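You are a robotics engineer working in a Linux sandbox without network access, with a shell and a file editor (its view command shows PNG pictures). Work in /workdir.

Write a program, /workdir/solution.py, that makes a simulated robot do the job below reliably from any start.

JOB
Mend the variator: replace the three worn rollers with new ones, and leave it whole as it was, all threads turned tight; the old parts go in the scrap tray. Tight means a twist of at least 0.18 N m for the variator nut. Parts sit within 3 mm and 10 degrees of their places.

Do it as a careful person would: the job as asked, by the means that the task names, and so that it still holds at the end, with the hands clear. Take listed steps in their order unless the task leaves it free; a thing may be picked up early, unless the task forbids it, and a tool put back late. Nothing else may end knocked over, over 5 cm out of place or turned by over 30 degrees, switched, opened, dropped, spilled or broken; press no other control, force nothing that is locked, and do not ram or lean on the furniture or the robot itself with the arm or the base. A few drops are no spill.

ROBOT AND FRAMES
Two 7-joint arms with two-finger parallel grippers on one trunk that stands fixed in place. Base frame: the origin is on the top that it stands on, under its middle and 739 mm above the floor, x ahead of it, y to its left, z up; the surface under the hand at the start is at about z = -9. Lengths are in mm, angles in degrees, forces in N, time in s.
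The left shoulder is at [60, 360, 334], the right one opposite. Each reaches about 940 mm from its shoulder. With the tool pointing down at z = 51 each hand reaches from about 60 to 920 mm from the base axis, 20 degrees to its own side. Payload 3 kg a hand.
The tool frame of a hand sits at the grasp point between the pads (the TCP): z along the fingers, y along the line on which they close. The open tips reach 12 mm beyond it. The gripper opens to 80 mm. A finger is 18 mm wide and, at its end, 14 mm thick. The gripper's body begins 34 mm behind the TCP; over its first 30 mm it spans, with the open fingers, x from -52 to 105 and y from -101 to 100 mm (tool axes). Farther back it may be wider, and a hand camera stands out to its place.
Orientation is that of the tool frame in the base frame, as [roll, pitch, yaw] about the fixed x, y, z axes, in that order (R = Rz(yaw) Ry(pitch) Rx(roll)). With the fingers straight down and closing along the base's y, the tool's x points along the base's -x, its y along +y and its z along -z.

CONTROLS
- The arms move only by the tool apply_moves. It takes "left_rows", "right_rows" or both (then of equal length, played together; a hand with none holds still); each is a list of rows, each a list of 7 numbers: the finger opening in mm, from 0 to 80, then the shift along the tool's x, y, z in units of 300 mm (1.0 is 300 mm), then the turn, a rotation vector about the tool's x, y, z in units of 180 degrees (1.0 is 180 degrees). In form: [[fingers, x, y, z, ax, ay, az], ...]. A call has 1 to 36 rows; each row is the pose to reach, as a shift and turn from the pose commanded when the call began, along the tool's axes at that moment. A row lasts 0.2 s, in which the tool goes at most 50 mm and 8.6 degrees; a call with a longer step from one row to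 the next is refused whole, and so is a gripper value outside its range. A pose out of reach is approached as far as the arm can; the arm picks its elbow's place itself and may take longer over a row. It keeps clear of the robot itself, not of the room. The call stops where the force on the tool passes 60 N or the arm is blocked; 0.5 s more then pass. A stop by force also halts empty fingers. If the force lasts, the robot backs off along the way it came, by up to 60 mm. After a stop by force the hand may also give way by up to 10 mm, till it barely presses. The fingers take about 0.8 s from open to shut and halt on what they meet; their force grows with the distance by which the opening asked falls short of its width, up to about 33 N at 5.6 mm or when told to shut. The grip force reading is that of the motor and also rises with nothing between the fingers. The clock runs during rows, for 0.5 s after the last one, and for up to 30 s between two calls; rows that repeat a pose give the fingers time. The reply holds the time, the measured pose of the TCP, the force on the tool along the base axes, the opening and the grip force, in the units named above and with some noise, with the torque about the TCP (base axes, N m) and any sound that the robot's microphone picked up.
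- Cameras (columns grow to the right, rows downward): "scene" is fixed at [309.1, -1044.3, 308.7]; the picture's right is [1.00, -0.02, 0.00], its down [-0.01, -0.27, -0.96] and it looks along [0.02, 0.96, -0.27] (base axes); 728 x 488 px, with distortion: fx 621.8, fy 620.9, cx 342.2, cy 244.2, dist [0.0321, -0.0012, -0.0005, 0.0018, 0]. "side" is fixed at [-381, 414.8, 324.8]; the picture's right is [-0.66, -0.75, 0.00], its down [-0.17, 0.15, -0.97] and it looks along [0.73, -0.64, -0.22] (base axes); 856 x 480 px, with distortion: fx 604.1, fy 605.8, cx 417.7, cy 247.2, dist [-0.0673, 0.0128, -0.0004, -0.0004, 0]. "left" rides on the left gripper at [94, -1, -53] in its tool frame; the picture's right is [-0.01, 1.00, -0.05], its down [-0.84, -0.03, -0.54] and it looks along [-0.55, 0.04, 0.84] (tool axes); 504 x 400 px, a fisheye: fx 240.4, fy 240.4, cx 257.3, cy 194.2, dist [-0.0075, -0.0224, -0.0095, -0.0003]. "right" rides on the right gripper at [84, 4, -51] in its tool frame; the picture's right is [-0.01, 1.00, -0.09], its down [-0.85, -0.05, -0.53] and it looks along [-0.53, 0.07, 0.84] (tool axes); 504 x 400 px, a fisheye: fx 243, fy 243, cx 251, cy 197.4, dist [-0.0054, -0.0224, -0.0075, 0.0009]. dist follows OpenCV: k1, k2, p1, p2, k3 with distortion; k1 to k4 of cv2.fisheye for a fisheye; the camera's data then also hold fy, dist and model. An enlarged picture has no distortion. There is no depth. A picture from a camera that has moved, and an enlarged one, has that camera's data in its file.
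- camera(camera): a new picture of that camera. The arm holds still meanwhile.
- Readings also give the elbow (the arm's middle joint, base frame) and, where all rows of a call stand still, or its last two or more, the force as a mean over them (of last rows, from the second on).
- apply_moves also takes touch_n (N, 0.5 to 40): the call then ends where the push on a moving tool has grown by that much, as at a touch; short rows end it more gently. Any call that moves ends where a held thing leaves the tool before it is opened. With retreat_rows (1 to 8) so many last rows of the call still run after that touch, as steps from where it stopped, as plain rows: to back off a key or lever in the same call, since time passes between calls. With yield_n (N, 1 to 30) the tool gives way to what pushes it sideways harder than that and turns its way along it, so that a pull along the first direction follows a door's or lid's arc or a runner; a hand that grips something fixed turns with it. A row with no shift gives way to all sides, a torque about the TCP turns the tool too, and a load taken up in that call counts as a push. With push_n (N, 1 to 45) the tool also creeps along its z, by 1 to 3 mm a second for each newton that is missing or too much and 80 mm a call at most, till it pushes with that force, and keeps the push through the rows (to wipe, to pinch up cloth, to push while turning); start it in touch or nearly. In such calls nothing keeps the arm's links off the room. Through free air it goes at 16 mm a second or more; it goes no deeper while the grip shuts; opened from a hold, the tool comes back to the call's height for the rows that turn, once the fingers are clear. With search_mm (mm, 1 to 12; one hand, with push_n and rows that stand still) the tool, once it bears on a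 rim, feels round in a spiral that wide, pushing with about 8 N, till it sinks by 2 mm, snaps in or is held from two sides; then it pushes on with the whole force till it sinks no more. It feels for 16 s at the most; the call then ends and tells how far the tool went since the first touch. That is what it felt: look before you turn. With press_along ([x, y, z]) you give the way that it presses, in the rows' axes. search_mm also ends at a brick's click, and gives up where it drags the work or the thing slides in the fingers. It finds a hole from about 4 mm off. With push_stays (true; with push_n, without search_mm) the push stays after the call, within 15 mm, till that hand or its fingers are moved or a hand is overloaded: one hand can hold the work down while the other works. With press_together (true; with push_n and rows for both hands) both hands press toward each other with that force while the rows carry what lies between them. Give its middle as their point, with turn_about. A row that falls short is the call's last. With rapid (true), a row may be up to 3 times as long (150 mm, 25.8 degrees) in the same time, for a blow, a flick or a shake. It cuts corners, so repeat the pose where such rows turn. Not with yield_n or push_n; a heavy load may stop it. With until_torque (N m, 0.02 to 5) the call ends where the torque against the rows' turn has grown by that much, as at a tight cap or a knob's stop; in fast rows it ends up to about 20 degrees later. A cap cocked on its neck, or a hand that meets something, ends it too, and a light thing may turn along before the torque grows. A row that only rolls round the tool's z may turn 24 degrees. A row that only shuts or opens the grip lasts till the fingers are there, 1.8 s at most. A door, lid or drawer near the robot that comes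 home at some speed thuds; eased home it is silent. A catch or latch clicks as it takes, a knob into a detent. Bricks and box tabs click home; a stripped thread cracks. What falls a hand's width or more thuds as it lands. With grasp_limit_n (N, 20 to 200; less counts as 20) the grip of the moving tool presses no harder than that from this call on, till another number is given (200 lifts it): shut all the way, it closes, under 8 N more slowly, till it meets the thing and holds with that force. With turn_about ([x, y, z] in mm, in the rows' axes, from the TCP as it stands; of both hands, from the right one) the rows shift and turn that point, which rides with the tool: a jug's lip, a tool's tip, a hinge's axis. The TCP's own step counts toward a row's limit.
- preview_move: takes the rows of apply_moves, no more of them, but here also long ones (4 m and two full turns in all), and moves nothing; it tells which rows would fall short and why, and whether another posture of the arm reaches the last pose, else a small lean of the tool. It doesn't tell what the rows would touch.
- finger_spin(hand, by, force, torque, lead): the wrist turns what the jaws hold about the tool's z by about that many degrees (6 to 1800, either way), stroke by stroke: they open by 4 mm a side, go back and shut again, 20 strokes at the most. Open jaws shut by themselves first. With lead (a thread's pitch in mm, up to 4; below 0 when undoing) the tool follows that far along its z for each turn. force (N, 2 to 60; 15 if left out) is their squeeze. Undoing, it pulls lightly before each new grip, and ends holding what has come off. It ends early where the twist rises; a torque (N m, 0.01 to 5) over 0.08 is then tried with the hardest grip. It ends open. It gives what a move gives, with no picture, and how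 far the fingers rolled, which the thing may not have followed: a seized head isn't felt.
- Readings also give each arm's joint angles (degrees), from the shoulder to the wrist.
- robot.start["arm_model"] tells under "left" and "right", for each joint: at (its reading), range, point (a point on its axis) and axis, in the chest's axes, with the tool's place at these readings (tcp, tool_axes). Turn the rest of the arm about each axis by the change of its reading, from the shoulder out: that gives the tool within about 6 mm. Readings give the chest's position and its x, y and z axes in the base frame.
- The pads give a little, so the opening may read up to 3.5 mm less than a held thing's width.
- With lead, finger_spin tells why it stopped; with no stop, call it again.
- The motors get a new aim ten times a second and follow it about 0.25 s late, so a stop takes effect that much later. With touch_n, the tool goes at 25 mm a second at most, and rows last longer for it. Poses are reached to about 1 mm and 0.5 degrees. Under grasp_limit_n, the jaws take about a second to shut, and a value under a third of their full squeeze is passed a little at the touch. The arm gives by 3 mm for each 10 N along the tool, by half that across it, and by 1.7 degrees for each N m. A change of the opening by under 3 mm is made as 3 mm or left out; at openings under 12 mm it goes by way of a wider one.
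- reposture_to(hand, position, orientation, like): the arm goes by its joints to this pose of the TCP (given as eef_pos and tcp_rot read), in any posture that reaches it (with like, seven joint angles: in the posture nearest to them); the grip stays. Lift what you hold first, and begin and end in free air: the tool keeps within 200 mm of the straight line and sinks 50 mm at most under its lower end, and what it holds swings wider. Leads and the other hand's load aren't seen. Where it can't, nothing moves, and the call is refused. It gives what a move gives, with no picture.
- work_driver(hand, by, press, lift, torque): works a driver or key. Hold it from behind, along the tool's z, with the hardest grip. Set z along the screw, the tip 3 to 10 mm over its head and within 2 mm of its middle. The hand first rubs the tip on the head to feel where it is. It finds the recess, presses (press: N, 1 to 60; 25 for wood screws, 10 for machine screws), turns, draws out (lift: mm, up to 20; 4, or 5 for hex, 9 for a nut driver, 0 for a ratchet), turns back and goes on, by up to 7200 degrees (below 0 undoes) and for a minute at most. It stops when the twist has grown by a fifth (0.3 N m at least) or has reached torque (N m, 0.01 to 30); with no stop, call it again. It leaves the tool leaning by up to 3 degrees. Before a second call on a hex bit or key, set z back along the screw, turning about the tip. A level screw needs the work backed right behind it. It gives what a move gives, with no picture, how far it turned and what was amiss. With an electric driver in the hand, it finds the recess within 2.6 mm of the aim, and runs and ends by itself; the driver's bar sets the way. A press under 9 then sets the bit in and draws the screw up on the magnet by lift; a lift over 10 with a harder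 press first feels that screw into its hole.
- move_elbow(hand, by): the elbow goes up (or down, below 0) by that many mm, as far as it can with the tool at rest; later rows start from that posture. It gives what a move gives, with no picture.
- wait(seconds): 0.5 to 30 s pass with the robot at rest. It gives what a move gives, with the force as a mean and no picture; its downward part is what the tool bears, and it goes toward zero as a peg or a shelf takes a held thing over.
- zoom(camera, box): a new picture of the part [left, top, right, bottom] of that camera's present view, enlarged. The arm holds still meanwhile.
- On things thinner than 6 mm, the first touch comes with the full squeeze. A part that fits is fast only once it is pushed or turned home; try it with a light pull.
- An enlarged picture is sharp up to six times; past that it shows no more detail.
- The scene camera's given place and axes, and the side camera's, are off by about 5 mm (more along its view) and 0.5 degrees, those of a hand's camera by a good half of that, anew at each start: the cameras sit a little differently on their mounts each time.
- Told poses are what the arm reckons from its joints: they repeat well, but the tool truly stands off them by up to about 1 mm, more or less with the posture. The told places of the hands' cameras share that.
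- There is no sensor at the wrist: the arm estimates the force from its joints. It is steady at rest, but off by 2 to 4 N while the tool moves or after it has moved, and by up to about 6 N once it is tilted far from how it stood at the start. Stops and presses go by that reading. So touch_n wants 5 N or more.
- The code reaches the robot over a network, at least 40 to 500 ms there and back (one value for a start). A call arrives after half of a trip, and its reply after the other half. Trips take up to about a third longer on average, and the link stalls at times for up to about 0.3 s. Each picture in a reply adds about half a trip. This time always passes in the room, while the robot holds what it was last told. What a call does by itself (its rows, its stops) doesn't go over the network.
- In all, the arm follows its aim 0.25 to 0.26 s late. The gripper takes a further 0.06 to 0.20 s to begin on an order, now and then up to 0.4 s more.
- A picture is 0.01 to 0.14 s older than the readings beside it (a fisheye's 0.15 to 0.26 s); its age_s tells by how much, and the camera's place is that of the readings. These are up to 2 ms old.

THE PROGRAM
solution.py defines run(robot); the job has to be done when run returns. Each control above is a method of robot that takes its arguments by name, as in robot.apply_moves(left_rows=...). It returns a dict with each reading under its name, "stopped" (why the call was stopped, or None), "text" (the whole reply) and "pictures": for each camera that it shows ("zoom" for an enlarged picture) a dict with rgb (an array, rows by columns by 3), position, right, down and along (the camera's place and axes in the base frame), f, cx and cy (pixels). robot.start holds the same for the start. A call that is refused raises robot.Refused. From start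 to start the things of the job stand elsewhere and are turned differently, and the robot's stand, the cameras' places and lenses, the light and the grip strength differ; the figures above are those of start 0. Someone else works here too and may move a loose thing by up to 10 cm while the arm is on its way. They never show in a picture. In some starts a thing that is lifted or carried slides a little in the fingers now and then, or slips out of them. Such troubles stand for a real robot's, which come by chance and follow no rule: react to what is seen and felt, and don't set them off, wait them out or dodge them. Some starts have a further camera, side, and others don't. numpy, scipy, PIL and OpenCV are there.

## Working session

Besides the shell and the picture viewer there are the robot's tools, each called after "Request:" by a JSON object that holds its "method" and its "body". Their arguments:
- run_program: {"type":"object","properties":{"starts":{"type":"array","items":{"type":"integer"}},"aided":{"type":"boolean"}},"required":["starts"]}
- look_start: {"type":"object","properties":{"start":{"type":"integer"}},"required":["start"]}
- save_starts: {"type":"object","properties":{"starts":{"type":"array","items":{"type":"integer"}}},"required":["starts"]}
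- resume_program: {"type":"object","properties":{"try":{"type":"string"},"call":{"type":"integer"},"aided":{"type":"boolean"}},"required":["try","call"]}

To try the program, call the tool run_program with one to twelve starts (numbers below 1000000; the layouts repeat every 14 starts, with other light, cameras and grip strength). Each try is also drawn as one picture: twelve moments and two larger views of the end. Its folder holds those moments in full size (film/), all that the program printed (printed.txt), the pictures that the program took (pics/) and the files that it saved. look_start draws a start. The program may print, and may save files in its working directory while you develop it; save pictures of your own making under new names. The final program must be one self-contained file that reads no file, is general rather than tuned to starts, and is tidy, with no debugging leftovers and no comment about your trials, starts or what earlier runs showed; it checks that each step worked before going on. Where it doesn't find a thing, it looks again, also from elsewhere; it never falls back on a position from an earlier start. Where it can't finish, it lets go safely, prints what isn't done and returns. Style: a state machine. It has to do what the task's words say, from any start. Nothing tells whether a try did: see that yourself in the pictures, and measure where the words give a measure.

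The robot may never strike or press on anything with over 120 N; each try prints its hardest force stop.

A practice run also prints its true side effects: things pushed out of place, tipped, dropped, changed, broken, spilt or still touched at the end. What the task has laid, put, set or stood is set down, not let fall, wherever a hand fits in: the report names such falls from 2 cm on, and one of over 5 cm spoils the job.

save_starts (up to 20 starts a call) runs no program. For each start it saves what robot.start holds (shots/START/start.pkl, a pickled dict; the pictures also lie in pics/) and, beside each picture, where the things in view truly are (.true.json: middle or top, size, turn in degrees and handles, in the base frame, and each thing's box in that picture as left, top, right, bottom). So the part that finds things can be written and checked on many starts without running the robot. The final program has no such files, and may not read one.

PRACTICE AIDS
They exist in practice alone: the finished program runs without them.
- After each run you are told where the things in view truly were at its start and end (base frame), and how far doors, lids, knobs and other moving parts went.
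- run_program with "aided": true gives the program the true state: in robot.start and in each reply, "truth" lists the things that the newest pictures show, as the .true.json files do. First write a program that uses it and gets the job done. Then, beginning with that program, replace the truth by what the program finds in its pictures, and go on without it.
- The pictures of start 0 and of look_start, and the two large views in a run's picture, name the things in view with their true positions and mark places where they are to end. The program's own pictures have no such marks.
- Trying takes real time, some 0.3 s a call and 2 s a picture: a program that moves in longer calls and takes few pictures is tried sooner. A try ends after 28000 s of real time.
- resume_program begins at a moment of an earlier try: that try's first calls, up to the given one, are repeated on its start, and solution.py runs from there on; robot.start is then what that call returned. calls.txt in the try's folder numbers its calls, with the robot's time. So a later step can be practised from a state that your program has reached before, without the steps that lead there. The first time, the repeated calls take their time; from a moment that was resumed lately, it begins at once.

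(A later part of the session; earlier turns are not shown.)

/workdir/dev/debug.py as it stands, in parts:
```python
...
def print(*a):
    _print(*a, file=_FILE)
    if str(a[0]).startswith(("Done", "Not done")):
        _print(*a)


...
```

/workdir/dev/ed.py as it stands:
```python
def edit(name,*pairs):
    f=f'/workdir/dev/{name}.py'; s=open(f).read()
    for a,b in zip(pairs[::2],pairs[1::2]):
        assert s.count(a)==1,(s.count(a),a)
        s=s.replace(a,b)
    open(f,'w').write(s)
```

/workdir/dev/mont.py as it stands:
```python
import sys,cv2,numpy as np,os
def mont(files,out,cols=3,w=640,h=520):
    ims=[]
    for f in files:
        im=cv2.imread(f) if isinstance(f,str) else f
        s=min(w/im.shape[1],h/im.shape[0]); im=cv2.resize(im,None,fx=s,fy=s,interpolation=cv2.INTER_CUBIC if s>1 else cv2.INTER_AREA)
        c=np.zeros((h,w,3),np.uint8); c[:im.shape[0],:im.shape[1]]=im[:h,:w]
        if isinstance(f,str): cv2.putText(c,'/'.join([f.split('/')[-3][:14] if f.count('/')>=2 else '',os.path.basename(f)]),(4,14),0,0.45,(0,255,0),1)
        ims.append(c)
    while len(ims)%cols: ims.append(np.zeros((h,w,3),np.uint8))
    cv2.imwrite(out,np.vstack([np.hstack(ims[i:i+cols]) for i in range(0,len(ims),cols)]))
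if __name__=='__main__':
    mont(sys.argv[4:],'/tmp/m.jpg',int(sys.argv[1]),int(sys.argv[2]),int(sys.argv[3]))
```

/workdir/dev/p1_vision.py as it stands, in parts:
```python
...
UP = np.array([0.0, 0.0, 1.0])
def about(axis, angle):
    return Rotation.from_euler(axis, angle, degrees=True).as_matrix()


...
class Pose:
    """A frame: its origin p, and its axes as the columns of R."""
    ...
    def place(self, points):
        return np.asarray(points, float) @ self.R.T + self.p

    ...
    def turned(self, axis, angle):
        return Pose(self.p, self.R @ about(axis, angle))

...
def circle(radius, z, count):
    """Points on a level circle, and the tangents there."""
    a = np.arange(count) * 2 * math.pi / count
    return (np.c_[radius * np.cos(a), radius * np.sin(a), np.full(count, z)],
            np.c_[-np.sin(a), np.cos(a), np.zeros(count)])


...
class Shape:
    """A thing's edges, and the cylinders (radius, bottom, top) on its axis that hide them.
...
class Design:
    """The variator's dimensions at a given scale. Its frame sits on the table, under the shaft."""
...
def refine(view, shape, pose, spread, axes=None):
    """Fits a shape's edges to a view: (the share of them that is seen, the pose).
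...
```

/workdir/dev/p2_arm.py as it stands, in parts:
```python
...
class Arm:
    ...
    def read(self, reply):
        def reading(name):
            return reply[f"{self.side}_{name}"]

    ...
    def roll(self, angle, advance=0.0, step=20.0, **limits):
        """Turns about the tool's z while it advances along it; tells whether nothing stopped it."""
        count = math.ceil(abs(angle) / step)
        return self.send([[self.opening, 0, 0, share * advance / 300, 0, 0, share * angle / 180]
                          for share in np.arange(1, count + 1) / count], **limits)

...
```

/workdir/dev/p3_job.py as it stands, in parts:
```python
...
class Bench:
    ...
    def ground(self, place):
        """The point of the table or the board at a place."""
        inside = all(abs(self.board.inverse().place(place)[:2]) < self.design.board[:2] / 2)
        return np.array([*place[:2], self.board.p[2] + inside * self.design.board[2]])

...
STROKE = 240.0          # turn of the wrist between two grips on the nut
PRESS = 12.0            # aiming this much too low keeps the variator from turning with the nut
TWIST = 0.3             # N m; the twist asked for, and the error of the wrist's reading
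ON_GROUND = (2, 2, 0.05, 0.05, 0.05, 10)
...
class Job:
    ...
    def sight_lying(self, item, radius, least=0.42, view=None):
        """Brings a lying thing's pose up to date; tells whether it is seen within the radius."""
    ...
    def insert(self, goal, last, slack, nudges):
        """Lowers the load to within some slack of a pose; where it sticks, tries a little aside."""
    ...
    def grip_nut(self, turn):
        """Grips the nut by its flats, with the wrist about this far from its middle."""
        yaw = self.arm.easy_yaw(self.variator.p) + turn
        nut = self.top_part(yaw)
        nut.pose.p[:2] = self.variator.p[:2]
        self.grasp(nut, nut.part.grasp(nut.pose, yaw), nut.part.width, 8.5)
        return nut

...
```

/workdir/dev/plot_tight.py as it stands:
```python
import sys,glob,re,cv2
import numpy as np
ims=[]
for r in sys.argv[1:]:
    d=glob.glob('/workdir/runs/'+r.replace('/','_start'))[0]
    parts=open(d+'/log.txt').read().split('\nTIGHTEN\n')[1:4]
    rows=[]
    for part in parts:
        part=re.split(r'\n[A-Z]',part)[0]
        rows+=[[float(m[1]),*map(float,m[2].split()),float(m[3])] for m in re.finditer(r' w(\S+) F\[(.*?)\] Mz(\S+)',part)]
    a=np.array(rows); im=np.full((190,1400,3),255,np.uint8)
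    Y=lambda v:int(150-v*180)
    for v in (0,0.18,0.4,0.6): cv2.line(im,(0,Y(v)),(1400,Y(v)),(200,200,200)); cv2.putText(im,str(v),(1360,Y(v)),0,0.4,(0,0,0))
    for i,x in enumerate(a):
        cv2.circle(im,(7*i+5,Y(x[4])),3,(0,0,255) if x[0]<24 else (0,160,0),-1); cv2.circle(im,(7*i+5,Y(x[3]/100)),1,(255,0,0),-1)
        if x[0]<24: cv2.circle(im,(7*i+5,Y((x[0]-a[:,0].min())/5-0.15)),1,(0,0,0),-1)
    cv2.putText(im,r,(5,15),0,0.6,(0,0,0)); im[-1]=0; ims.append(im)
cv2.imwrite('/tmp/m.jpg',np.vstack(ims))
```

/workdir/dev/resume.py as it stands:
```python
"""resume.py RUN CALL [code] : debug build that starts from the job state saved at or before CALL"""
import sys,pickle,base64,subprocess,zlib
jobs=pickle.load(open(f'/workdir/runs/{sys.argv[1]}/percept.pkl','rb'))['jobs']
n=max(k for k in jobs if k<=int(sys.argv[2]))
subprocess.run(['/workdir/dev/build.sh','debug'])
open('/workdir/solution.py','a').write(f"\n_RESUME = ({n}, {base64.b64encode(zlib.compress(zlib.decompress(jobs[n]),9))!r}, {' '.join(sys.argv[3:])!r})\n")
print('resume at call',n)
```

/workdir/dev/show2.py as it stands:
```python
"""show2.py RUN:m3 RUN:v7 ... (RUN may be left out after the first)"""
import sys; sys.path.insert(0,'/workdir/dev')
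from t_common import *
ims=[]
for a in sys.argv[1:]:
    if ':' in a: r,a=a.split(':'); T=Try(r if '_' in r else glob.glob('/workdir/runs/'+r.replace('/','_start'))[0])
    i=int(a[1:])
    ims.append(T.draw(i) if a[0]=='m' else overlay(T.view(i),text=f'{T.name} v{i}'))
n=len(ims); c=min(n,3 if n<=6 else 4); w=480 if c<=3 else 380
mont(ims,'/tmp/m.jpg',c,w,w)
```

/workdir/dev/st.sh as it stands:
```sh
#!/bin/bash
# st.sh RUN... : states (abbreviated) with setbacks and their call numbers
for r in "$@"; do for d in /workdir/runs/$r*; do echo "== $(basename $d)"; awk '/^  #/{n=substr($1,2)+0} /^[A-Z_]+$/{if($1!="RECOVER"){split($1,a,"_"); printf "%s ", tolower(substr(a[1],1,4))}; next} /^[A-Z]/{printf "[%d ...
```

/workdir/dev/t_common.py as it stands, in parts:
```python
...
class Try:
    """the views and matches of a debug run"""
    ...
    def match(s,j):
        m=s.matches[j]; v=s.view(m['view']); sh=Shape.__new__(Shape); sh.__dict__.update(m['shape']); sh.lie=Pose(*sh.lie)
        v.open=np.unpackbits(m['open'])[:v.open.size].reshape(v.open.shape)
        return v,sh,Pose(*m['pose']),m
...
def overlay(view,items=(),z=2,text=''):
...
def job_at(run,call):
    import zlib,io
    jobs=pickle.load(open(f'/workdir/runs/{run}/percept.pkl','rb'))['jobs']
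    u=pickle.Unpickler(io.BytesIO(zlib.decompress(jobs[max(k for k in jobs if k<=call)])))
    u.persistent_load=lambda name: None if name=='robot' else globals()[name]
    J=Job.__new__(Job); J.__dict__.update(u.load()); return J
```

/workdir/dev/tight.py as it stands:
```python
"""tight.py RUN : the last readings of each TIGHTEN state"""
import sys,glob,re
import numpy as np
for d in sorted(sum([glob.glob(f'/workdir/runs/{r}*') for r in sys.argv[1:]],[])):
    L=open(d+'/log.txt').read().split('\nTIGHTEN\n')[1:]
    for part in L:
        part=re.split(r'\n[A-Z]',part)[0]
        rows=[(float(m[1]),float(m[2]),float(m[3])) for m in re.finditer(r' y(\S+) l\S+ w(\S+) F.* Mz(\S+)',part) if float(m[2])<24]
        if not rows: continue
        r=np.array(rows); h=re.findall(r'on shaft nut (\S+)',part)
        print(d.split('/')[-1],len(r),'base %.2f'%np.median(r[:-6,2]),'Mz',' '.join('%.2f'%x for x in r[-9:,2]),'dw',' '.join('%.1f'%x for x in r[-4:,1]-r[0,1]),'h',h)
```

View /tmp/m.jpg

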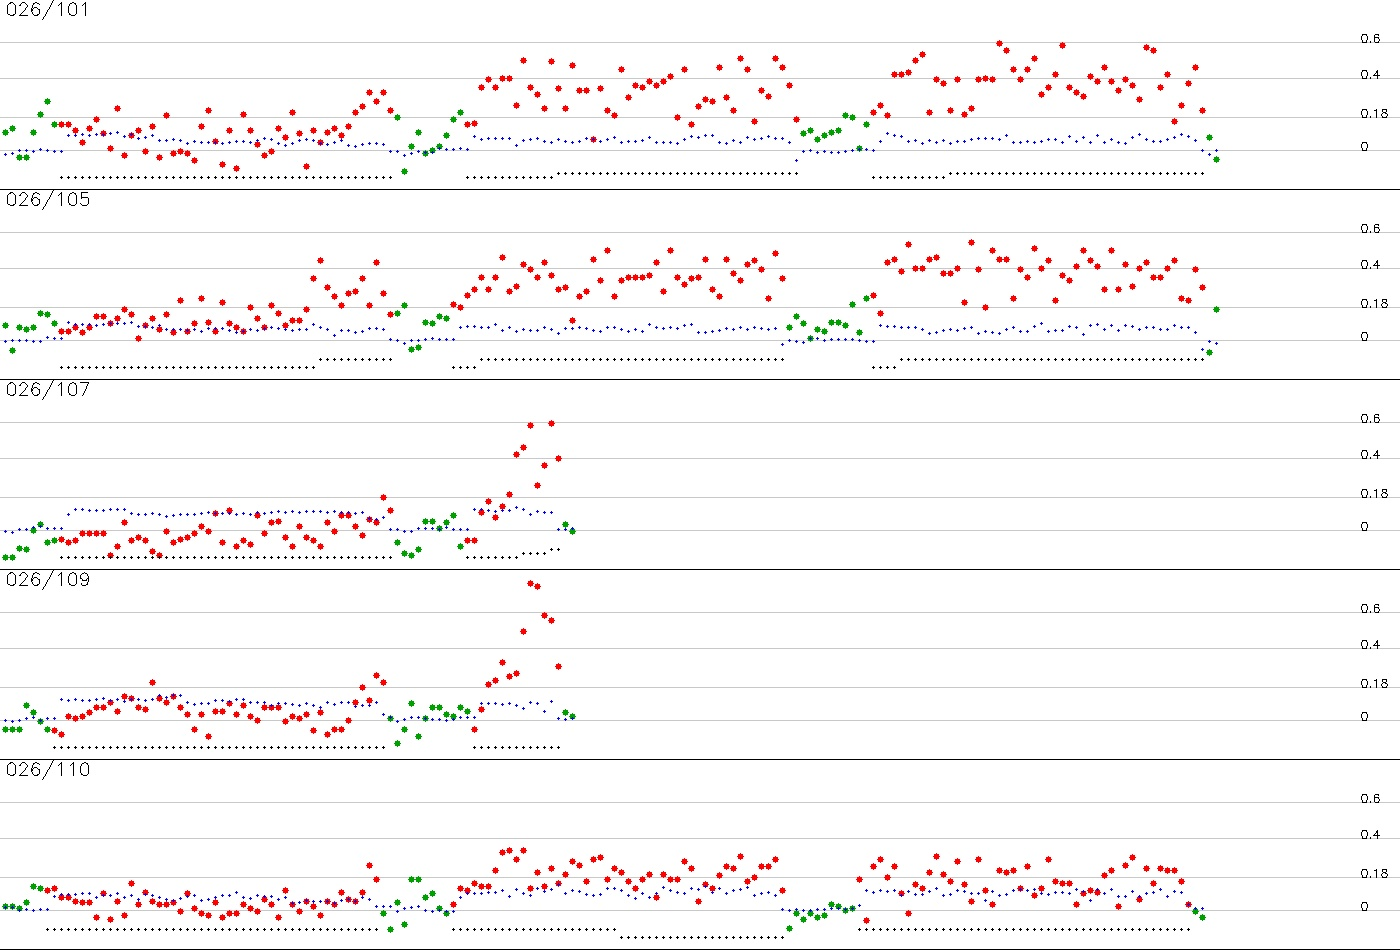

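```bash
cd /workdir
cat > /tmp/e.py <<'EOF'
import sys; sys.path.insert(0,'/workdir/dev')
from ed import edit
edit('p1_vision','1.8 * scale, 14.6','1.75 * scale, 14.6')
edit('p2_arm',
'''        self.headroom = 380.0
''','''        self.headroom, self.torques = 380.0, []
''',
'''        self.push, self.torque = reading("contact_force")[2], reading("moment")[2]
''','''        self.push = reading("contact_force")[2]
        self.torques.append(reading("moment")[2])
''')
edit('p3_job',
'''PRESS = 3.5             # pressing this far down keeps the variator from turning with the nut
''','''PRESS = 12.0            # aiming this much too low keeps the variator from turning with the nut
''',
'''        arm.roll(-1, PRESS)
        arm.roll(-39, step=5)
        arm.roll(40 - STROKE, -lead - PRESS)
''','''        arm.roll(-1, PRESS, step=0.25)
        arm.roll(-39, step=5)
        arm.roll(40 - STROKE, -lead - PRESS)
''',
'''        arm, torques, stiff = self.arm, [], False
        nut = self.grip_nut(STROKE / 2)
        arm.roll(0.1, PRESS)
        width = arm.width
        for turn in [0.5] * 5 + [6] * int(STROKE / 6):
            arm.roll(turn, self.design.pitch * turn / 360, step=3)
            torques.append(arm.torque)
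            twist = np.mean(torques[-5:]) - np.median(torques[:-5]) if len(torques) > 9 else 0
            stiff = twist > TWIST or arm.width > width + 1
            if stiff:
                break
        arm.roll(0.1, -PRESS)
''','''        arm, stiff = self.arm, False
        nut = self.grip_nut(STROKE / 2)
        width, first = arm.width, len(arm.torques) - 7
        arm.roll(0.4, PRESS, step=0.1)
        for _ in range(int(STROKE / 6)):
            ran = arm.roll(6, self.design.pitch * 6 / 360, step=3)
            twist = np.mean(arm.torques[-5:]) - np.percentile(arm.torques[first:], 40)
            stiff = twist > TWIST or arm.width > width + 1
            if stiff or not ran:
                break
        arm.roll(0.4, -PRESS * ran, step=0.1)
''')
EOF
python3 /tmp/e.py; sed -i 's/    exec(_RESUME\[2\], globals(), dict(job=self))/    for arm in (self.arm, self.idle_arm):\n        arm.__dict__.setdefault("torques", [])\n    self.design.__init__(self.design.scale) if "redesign" in _RESUME[2] else None\n    exec(_RESUME[2].replace("redesign", ""), globals(), dict(job=self))/' dev/debug.py; python3 dev/resume.py 026_start110 615
```

```text
1776 solution.py
resume at call 608
```

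Request:
{"method": "resume_program", "body": {"try": "026_start110", "call": 608, "aided": true}}

```text
start 110: the program ran to its end; ended at 902 s after 89 calls; force stops 0; side effects: none; picture: runs/028_start110/film.png
truly, at the start (base frame, mm): variator pulley middle [280.0, -88.0, 42.0], turned -117.0 degrees; cream roller middle [296.0, -114.0, 41.0], turned -57.0 degrees; cream roller middle [240.0, 260.0, 16.0], turned 166.0 degrees; cream roller middle [229.0, 215.0, 16.0], turned -10.0 degrees; cream roller middle [251.0, 305.0, 16.0], turned 166.0 degrees; ramp plate middle [280.0, -88.0, 55.0], turned -117.0 degrees; starter gear middle [280.0, -88.0, 67.0], turned -117.0 degrees; thick washer middle [280.0, -88.0, 74.0], turned -117.0 degrees; variator nut middle [280.0, -88.0, 83.0], turned 170.0 degrees; scrap tray top [324.0, -326.0, 2.0], turned -64.0 degrees; red towel middle [568.0, -367.0, 18.0], its own corners [[581.0, -369.0, -1.0], [465.0, -310.0, 1.0], [533.0, -436.0, 2.0], [638.0, -381.0, -1.0]], 20% lying open; variator leaflet middle [603.0, -18.0, 122.0], turned -94.0 degrees; scrap tray middle [324.0, -326.0, 15.0], turned -64.0 degrees; black rag middle [544.0, 287.0, 15.0], its own corners [[600.0, 326.0, 10.0], [554.0, 317.0, -1.0], [579.0, 293.0, 22.0], [590.0, 277.0, -1.0]], 23% lying open; blue roller board middle [310.0, 214.0, 7.0], turned -104.0 degrees
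truly, at the end (base frame, mm): variator pulley middle [281.0, -91.0, 42.0], turned -142.0 degrees; cream roller middle [305.0, -73.0, 41.0], turned -142.0 degrees; cream roller middle [310.0, -103.0, 41.0], turned -22.0 degrees; cream roller middle [253.0, -80.0, 41.0], turned -22.0 degrees; ramp plate middle [281.0, -91.0, 55.0], turned -142.0 degrees; starter gear middle [281.0, -91.0, 67.0], turned -142.0 degrees; thick washer middle [281.0, -91.0, 74.0], turned -143.0 degrees; variator nut middle [281.0, -91.0, 80.0], turned -21.0 degrees; worn roller middle [307.0, -295.0, 11.0], turned 111.0 degrees; worn roller middle [326.0, -329.0, 11.0], turned 111.0 degrees; worn roller middle [340.0, -365.0, 11.0], turned 111.0 degrees; scrap tray top [324.0, -327.0, 2.0], turned -64.0 degrees; scrap tray middle [324.0, -327.0, 15.0], turned -64.0 degrees; variator leaflet middle [603.0, -18.0, 122.0], turned -94.0 degrees; blue roller board middle [310.0, 214.0, 7.0], turned -104.0 degrees; red towel middle [568.0, -367.0, 18.0], its own corners [[581.0, -369.0, -1.0], [465.0, -310.0, 1.0], [533.0, -436.0, 2.0], [638.0, -381.0, -1.0]], 20% lying open
Done: the variator is mended.
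```

```bash
cd /workdir && dev/st.sh 028; python3 dev/tight.py 028; python3 - <<'EOF'
import re
t=open('/workdir/runs/028_start110/log.txt').read()
print(' '.join(f"{m[1]}/{m[2]}/{m[4]}/{m[5]}" for m in re.finditer(r' (\S+) *\] y(\S+) l\S+ w(\S+) F\[.* (\S+) *\] Mz(\S+)',t) if float(m[3])<24)[:2500])
EOF
```

```text
== 028_start110
tigh [665 TIGHTEN: nut is not tight yet] tigh [697 Done: variator is mended.] 
028_start110 9 base 0.14 Mz 0.14 -0.02 0.21 0.32 0.48 0.49 0.23 0.46 0.16 dw 0.0 0.0 0.0 0.0 h ['-0.02', '-0.03']
90.7/-14.4/0.8/0.1 90.9/-14.4/28.5/0.04 90.8/-20.3/26.3/0.0 90.8/-26.5/29./0.1 90.8/-32.5/28.1/0.18 90.7/-38.6/26.7/0.05 90.7/-44.5/28.1/0.12 90.7/-50.7/28.8/-0.02 90.6/-56.3/29.1/-0.05 90.6/-62.7/26.8/0.0 90.6/-68.7/27.1/0.16 90.5/-74.5/27.6/0.04 90.5/-80.4/28.3/0.0 90.4/-86.4/27.2/0.12 90.4/-92.6/24.5/0.03 90.4/-98.4/26.4/0.06 90.1/-104.7/25.6/0.0 90.1/-110.5/25.8/0.03 90.1/-116.6/26.4/0.0 90./-122.5/24.6/0.0 90./-128.7/24.6/-0.1 89.9/-134.4/26.4/-0.01 89.9/-140.4/26.8/-0.02 89.9/-146.6/26.4/-0.09 89.8/-152.3/26.7/0.03 89.8/-158.5/26.6/0.03 89.8/-164.4/26./0.02 89.7/-170.5/26.3/0.01 89.7/-176.5/27.3/-0.05 89.7/177.3/26./-0.03 89.6/171.5/25.6/-0.05 89.6/165.6/26.6/0.09 89.6/159.6/26.7/0.02 89.7/153.6/26.8/0.04 89.7/147.4/27.3/0.09 89.6/141.6/25.8/0.05 89.6/135.6/26.8/-0.04 89.6/129.4/27.1/0.03 89.5/123.5/27.7/0.0 89.5/117.4/27.1/0.04 89.4/111.7/27.1/0.1 89.4/105.6/26.4/0.0 89.4/105.0/0./-0.02 90./-15.1/0.1/0.14 90./-15.5/27.6/-0.02 90./-20.9/28.5/0.21 90.2/-26.9/25.8/0.32 90.2/-32.9/26.6/0.48 90.1/-39.1/24.9/0.49 90.1/-44.8/24.4/0.23 90.1/-50.8/23.5/0.46 90.1/-51.9/-0.3/0.16
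```

```bash
cd /workdir && cat > /tmp/e.py <<'EOF'
import sys; sys.path.insert(0,'/workdir/dev')
from ed import edit
edit('p3_job','PRESS = 12.0 ','PRESS = 14.0 ',
'''            twist = np.mean(arm.torques[-5:]) - np.percentile(arm.torques[first:], 40)
            stiff = twist > TWIST or arm.width > width + 1
''','''            twists = arm.torques[first:] - np.percentile(arm.torques[first:], 35)
            stiff = arm.width > width + 1 or any(
                twists[-count:].mean() > TWIST + 0.3 / math.sqrt(count) for count in (3, 5, 8, 12))
''',
'''TWIST = 0.3             # N m; the twist asked for, and the error of the wrist's reading''','''TWIST = 0.18            # N m; a tight nut''',
'until_torque=TWIST','until_torque=2 * TWIST',
'''        guesses = [place.turned("z", turn) for place in places for turn in range(-12, 13, 2)]
''','''        turns = range(-44, 45, 2) if self.measured else range(-8, 9, 2)
        guesses = [place.turned("z", turn) for place in places for turn in turns]
''')
EOF
python3 /tmp/e.py; cat > dev/t_depth.py <<'EOF'
"""size-based depth of lying things against the height that was assumed"""
import sys; sys.path.insert(0,'/workdir/dev')
from t_common import *
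from multiprocessing import Pool
def one(d):
    cv2.setNumThreads(1)
    T=Try(d); out=[]
    try: J=job_at(T.name,200)
    except Exception: return out
    if not J.measured: return out
    old=J.design; D=Design(old.scale)
    for j,m in enumerate(T.matches):
        if not m['who'].startswith('sight_lying<') or m['score']<0.5 or 'hunt' in m['who']: continue
        v,sh,p,_=T.match(j)
        name=[q.name for q in (*old.parts.values(),old.roller) if len(q.shape.points)==len(sh.points)][0]
        part=D.parts.get(name,D.roller)
        s,q=refine(v,part.shape,p,(6,6,8,0.05,0.05,10)); s2,q2=refine(v,part.shape,p,(6,6,8,8,8,10))
        out.append((name,(q.p[2]-p.p[2])/(v.camera.p[2]-p.p[2])*100,q.p[2]-p.p[2],m['score'],s,q2.tilt,q2.p[2]-p.p[2],T.name,j))
    return out
R=sum(Pool(8).map(one,sorted(sum([glob.glob(f'/workdir/runs/{r}*') for r in sys.argv[1:]],[]))),[])
for n in ('plate','gear','washer','nut','roller'):
    a=np.array([r[1:7] for r in R if r[0]==n]); print(n,len(a),'median',np.median(a,0),'sd',a.std(0),'min',a.min(0)[1:4],'max',a.max(0)[[1,4]])
    print('   ',[(r[7][4:],r[8],round(r[2],1)) for r in R if r[0]==n and abs(r[2]-np.median(a[:,1]))>3.5])
EOF
nproc; OMP_NUM_THREADS=1 python3 dev/t_depth.py 024 026
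```

```text
2
plate 35 median [0.22 0.25 0.8  0.8  0.14 0.34] sd [0.17 0.21 0.02 0.02 0.04 0.22] min [-0.05  0.74  0.76] max [0.78 0.22]
    []
gear 36 median [2.29 2.71 0.74 0.9  0.19 2.86] sd [0.33 0.38 0.03 0.03 0.06 0.39] min [2.2  0.66 0.8 ] max [3.73 0.31]
    []
washer 36 median [-0.44 -0.51  0.85  0.85  1.38 -1.03] sd [0.43 0.5  0.05 0.05 0.5  0.66] min [-1.24  0.79  0.78] max [0.6  1.77]
    []
nut 36 median [-0.31 -0.36  0.99  0.99  0.15 -0.24] sd [0.2  0.25 0.   0.   0.06 0.25] min [-0.93  0.99  0.99] max [-0.01  0.26]
    []
roller 79 median [1.99 3.29 0.79 0.82 6.96 5.29] sd [0.91 1.42 0.07 0.12 2.36 2.18] min [-2.59  0.63  0.11] max [10.78 10.47]
    [('start108', 57, np.float64(10.8)), ('start110', 118, np.float64(-2.6))]
```

```bash
cd /workdir && cat > dev/t_roller.py <<'EOF'
import sys; sys.path.insert(0,'/workdir/dev')
from t_common import *
S=[]
for d in sorted(glob.glob('/workdir/runs/026*')):
    T=Try(d); J=job_at(T.name,200); n=0
    for j,m in enumerate(T.matches):
        if m['who']=='sight_lying<fetch' and m['score']>0.6 and len(m['shape']['points'])==112 and n<3 and j!=57:
            v,sh,p,_=T.match(j); S.append((v,p,J.design.scale)); n+=1
def shape(s,r1,z1,r2,z2,r3):
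    ends=[circle(r,side*z,c) for side in (-1,1) for r,z,c in ((r1,z1,40),(r2,z2,16))]
    return Shape(s,ends,[(r1-.05,-z1+.05,z1-.05)],(r3,-6,6),Pose(UP*r3*s,about('x',-90)))
def ev(*par):
    o=[]
    for v,p,s in S:
        sh=shape(s,*par); s0,q0=refine(v,sh,p,ON_GROUND); s1,q=refine(v,sh,q0,(6,6,8,.05,.05,10)); s2,q2=refine(v,sh,q0,(6,6,8,8,.05,10),q0.R)
        o.append((s0,q.p[2]-p.p[2],q2.tilt))
    o=np.array(o); print(par,o.mean(0),o.std(0),flush=True)
for par in eval(sys.argv[1]): ev(*par)
mont([overlay(v,[(shape(s,*par),refine(v,shape(s,*par),p,ON_GROUND)[1])])[350:-350,350:-350] for v,p,s in S[::9][:4]],'/tmp/m.jpg',4,380,380)
EOF
python3 dev/t_roller.py "[(9.4,7,6.2,7.3,9.7),(9.7,7,6.2,7.3,9.8),(9.4,7.3,6.2,7.3,9.8),(9.6,7.3,6.2,7.3,9.9),(9.2,7.4,6.2,7.4,9.8),(9.4,7.3,6.5,7.3,9.8)]"
```

```text
(9.4, 7, 6.2, 7.3, 9.7) [0.76 3.21 2.15] [0.13 1.07 0.92]
(9.7, 7, 6.2, 7.3, 9.8) [0.76 1.64 2.72] [0.13 1.3  1.14]
(9.4, 7.3, 6.2, 7.3, 9.8) [0.85 0.15 0.55] [0.14 0.69 1.36]
(9.6, 7.3, 6.2, 7.3, 9.9) [ 0.82 -1.1   0.49] [0.14 0.51 0.86]
(9.2, 7.4, 6.2, 7.4, 9.8) [ 0.88 -0.4   0.26] [0.14 0.57 0.58]
(9.4, 7.3, 6.5, 7.3, 9.8) [0.85 0.09 0.5 ] [0.14 1.01 1.28]
```

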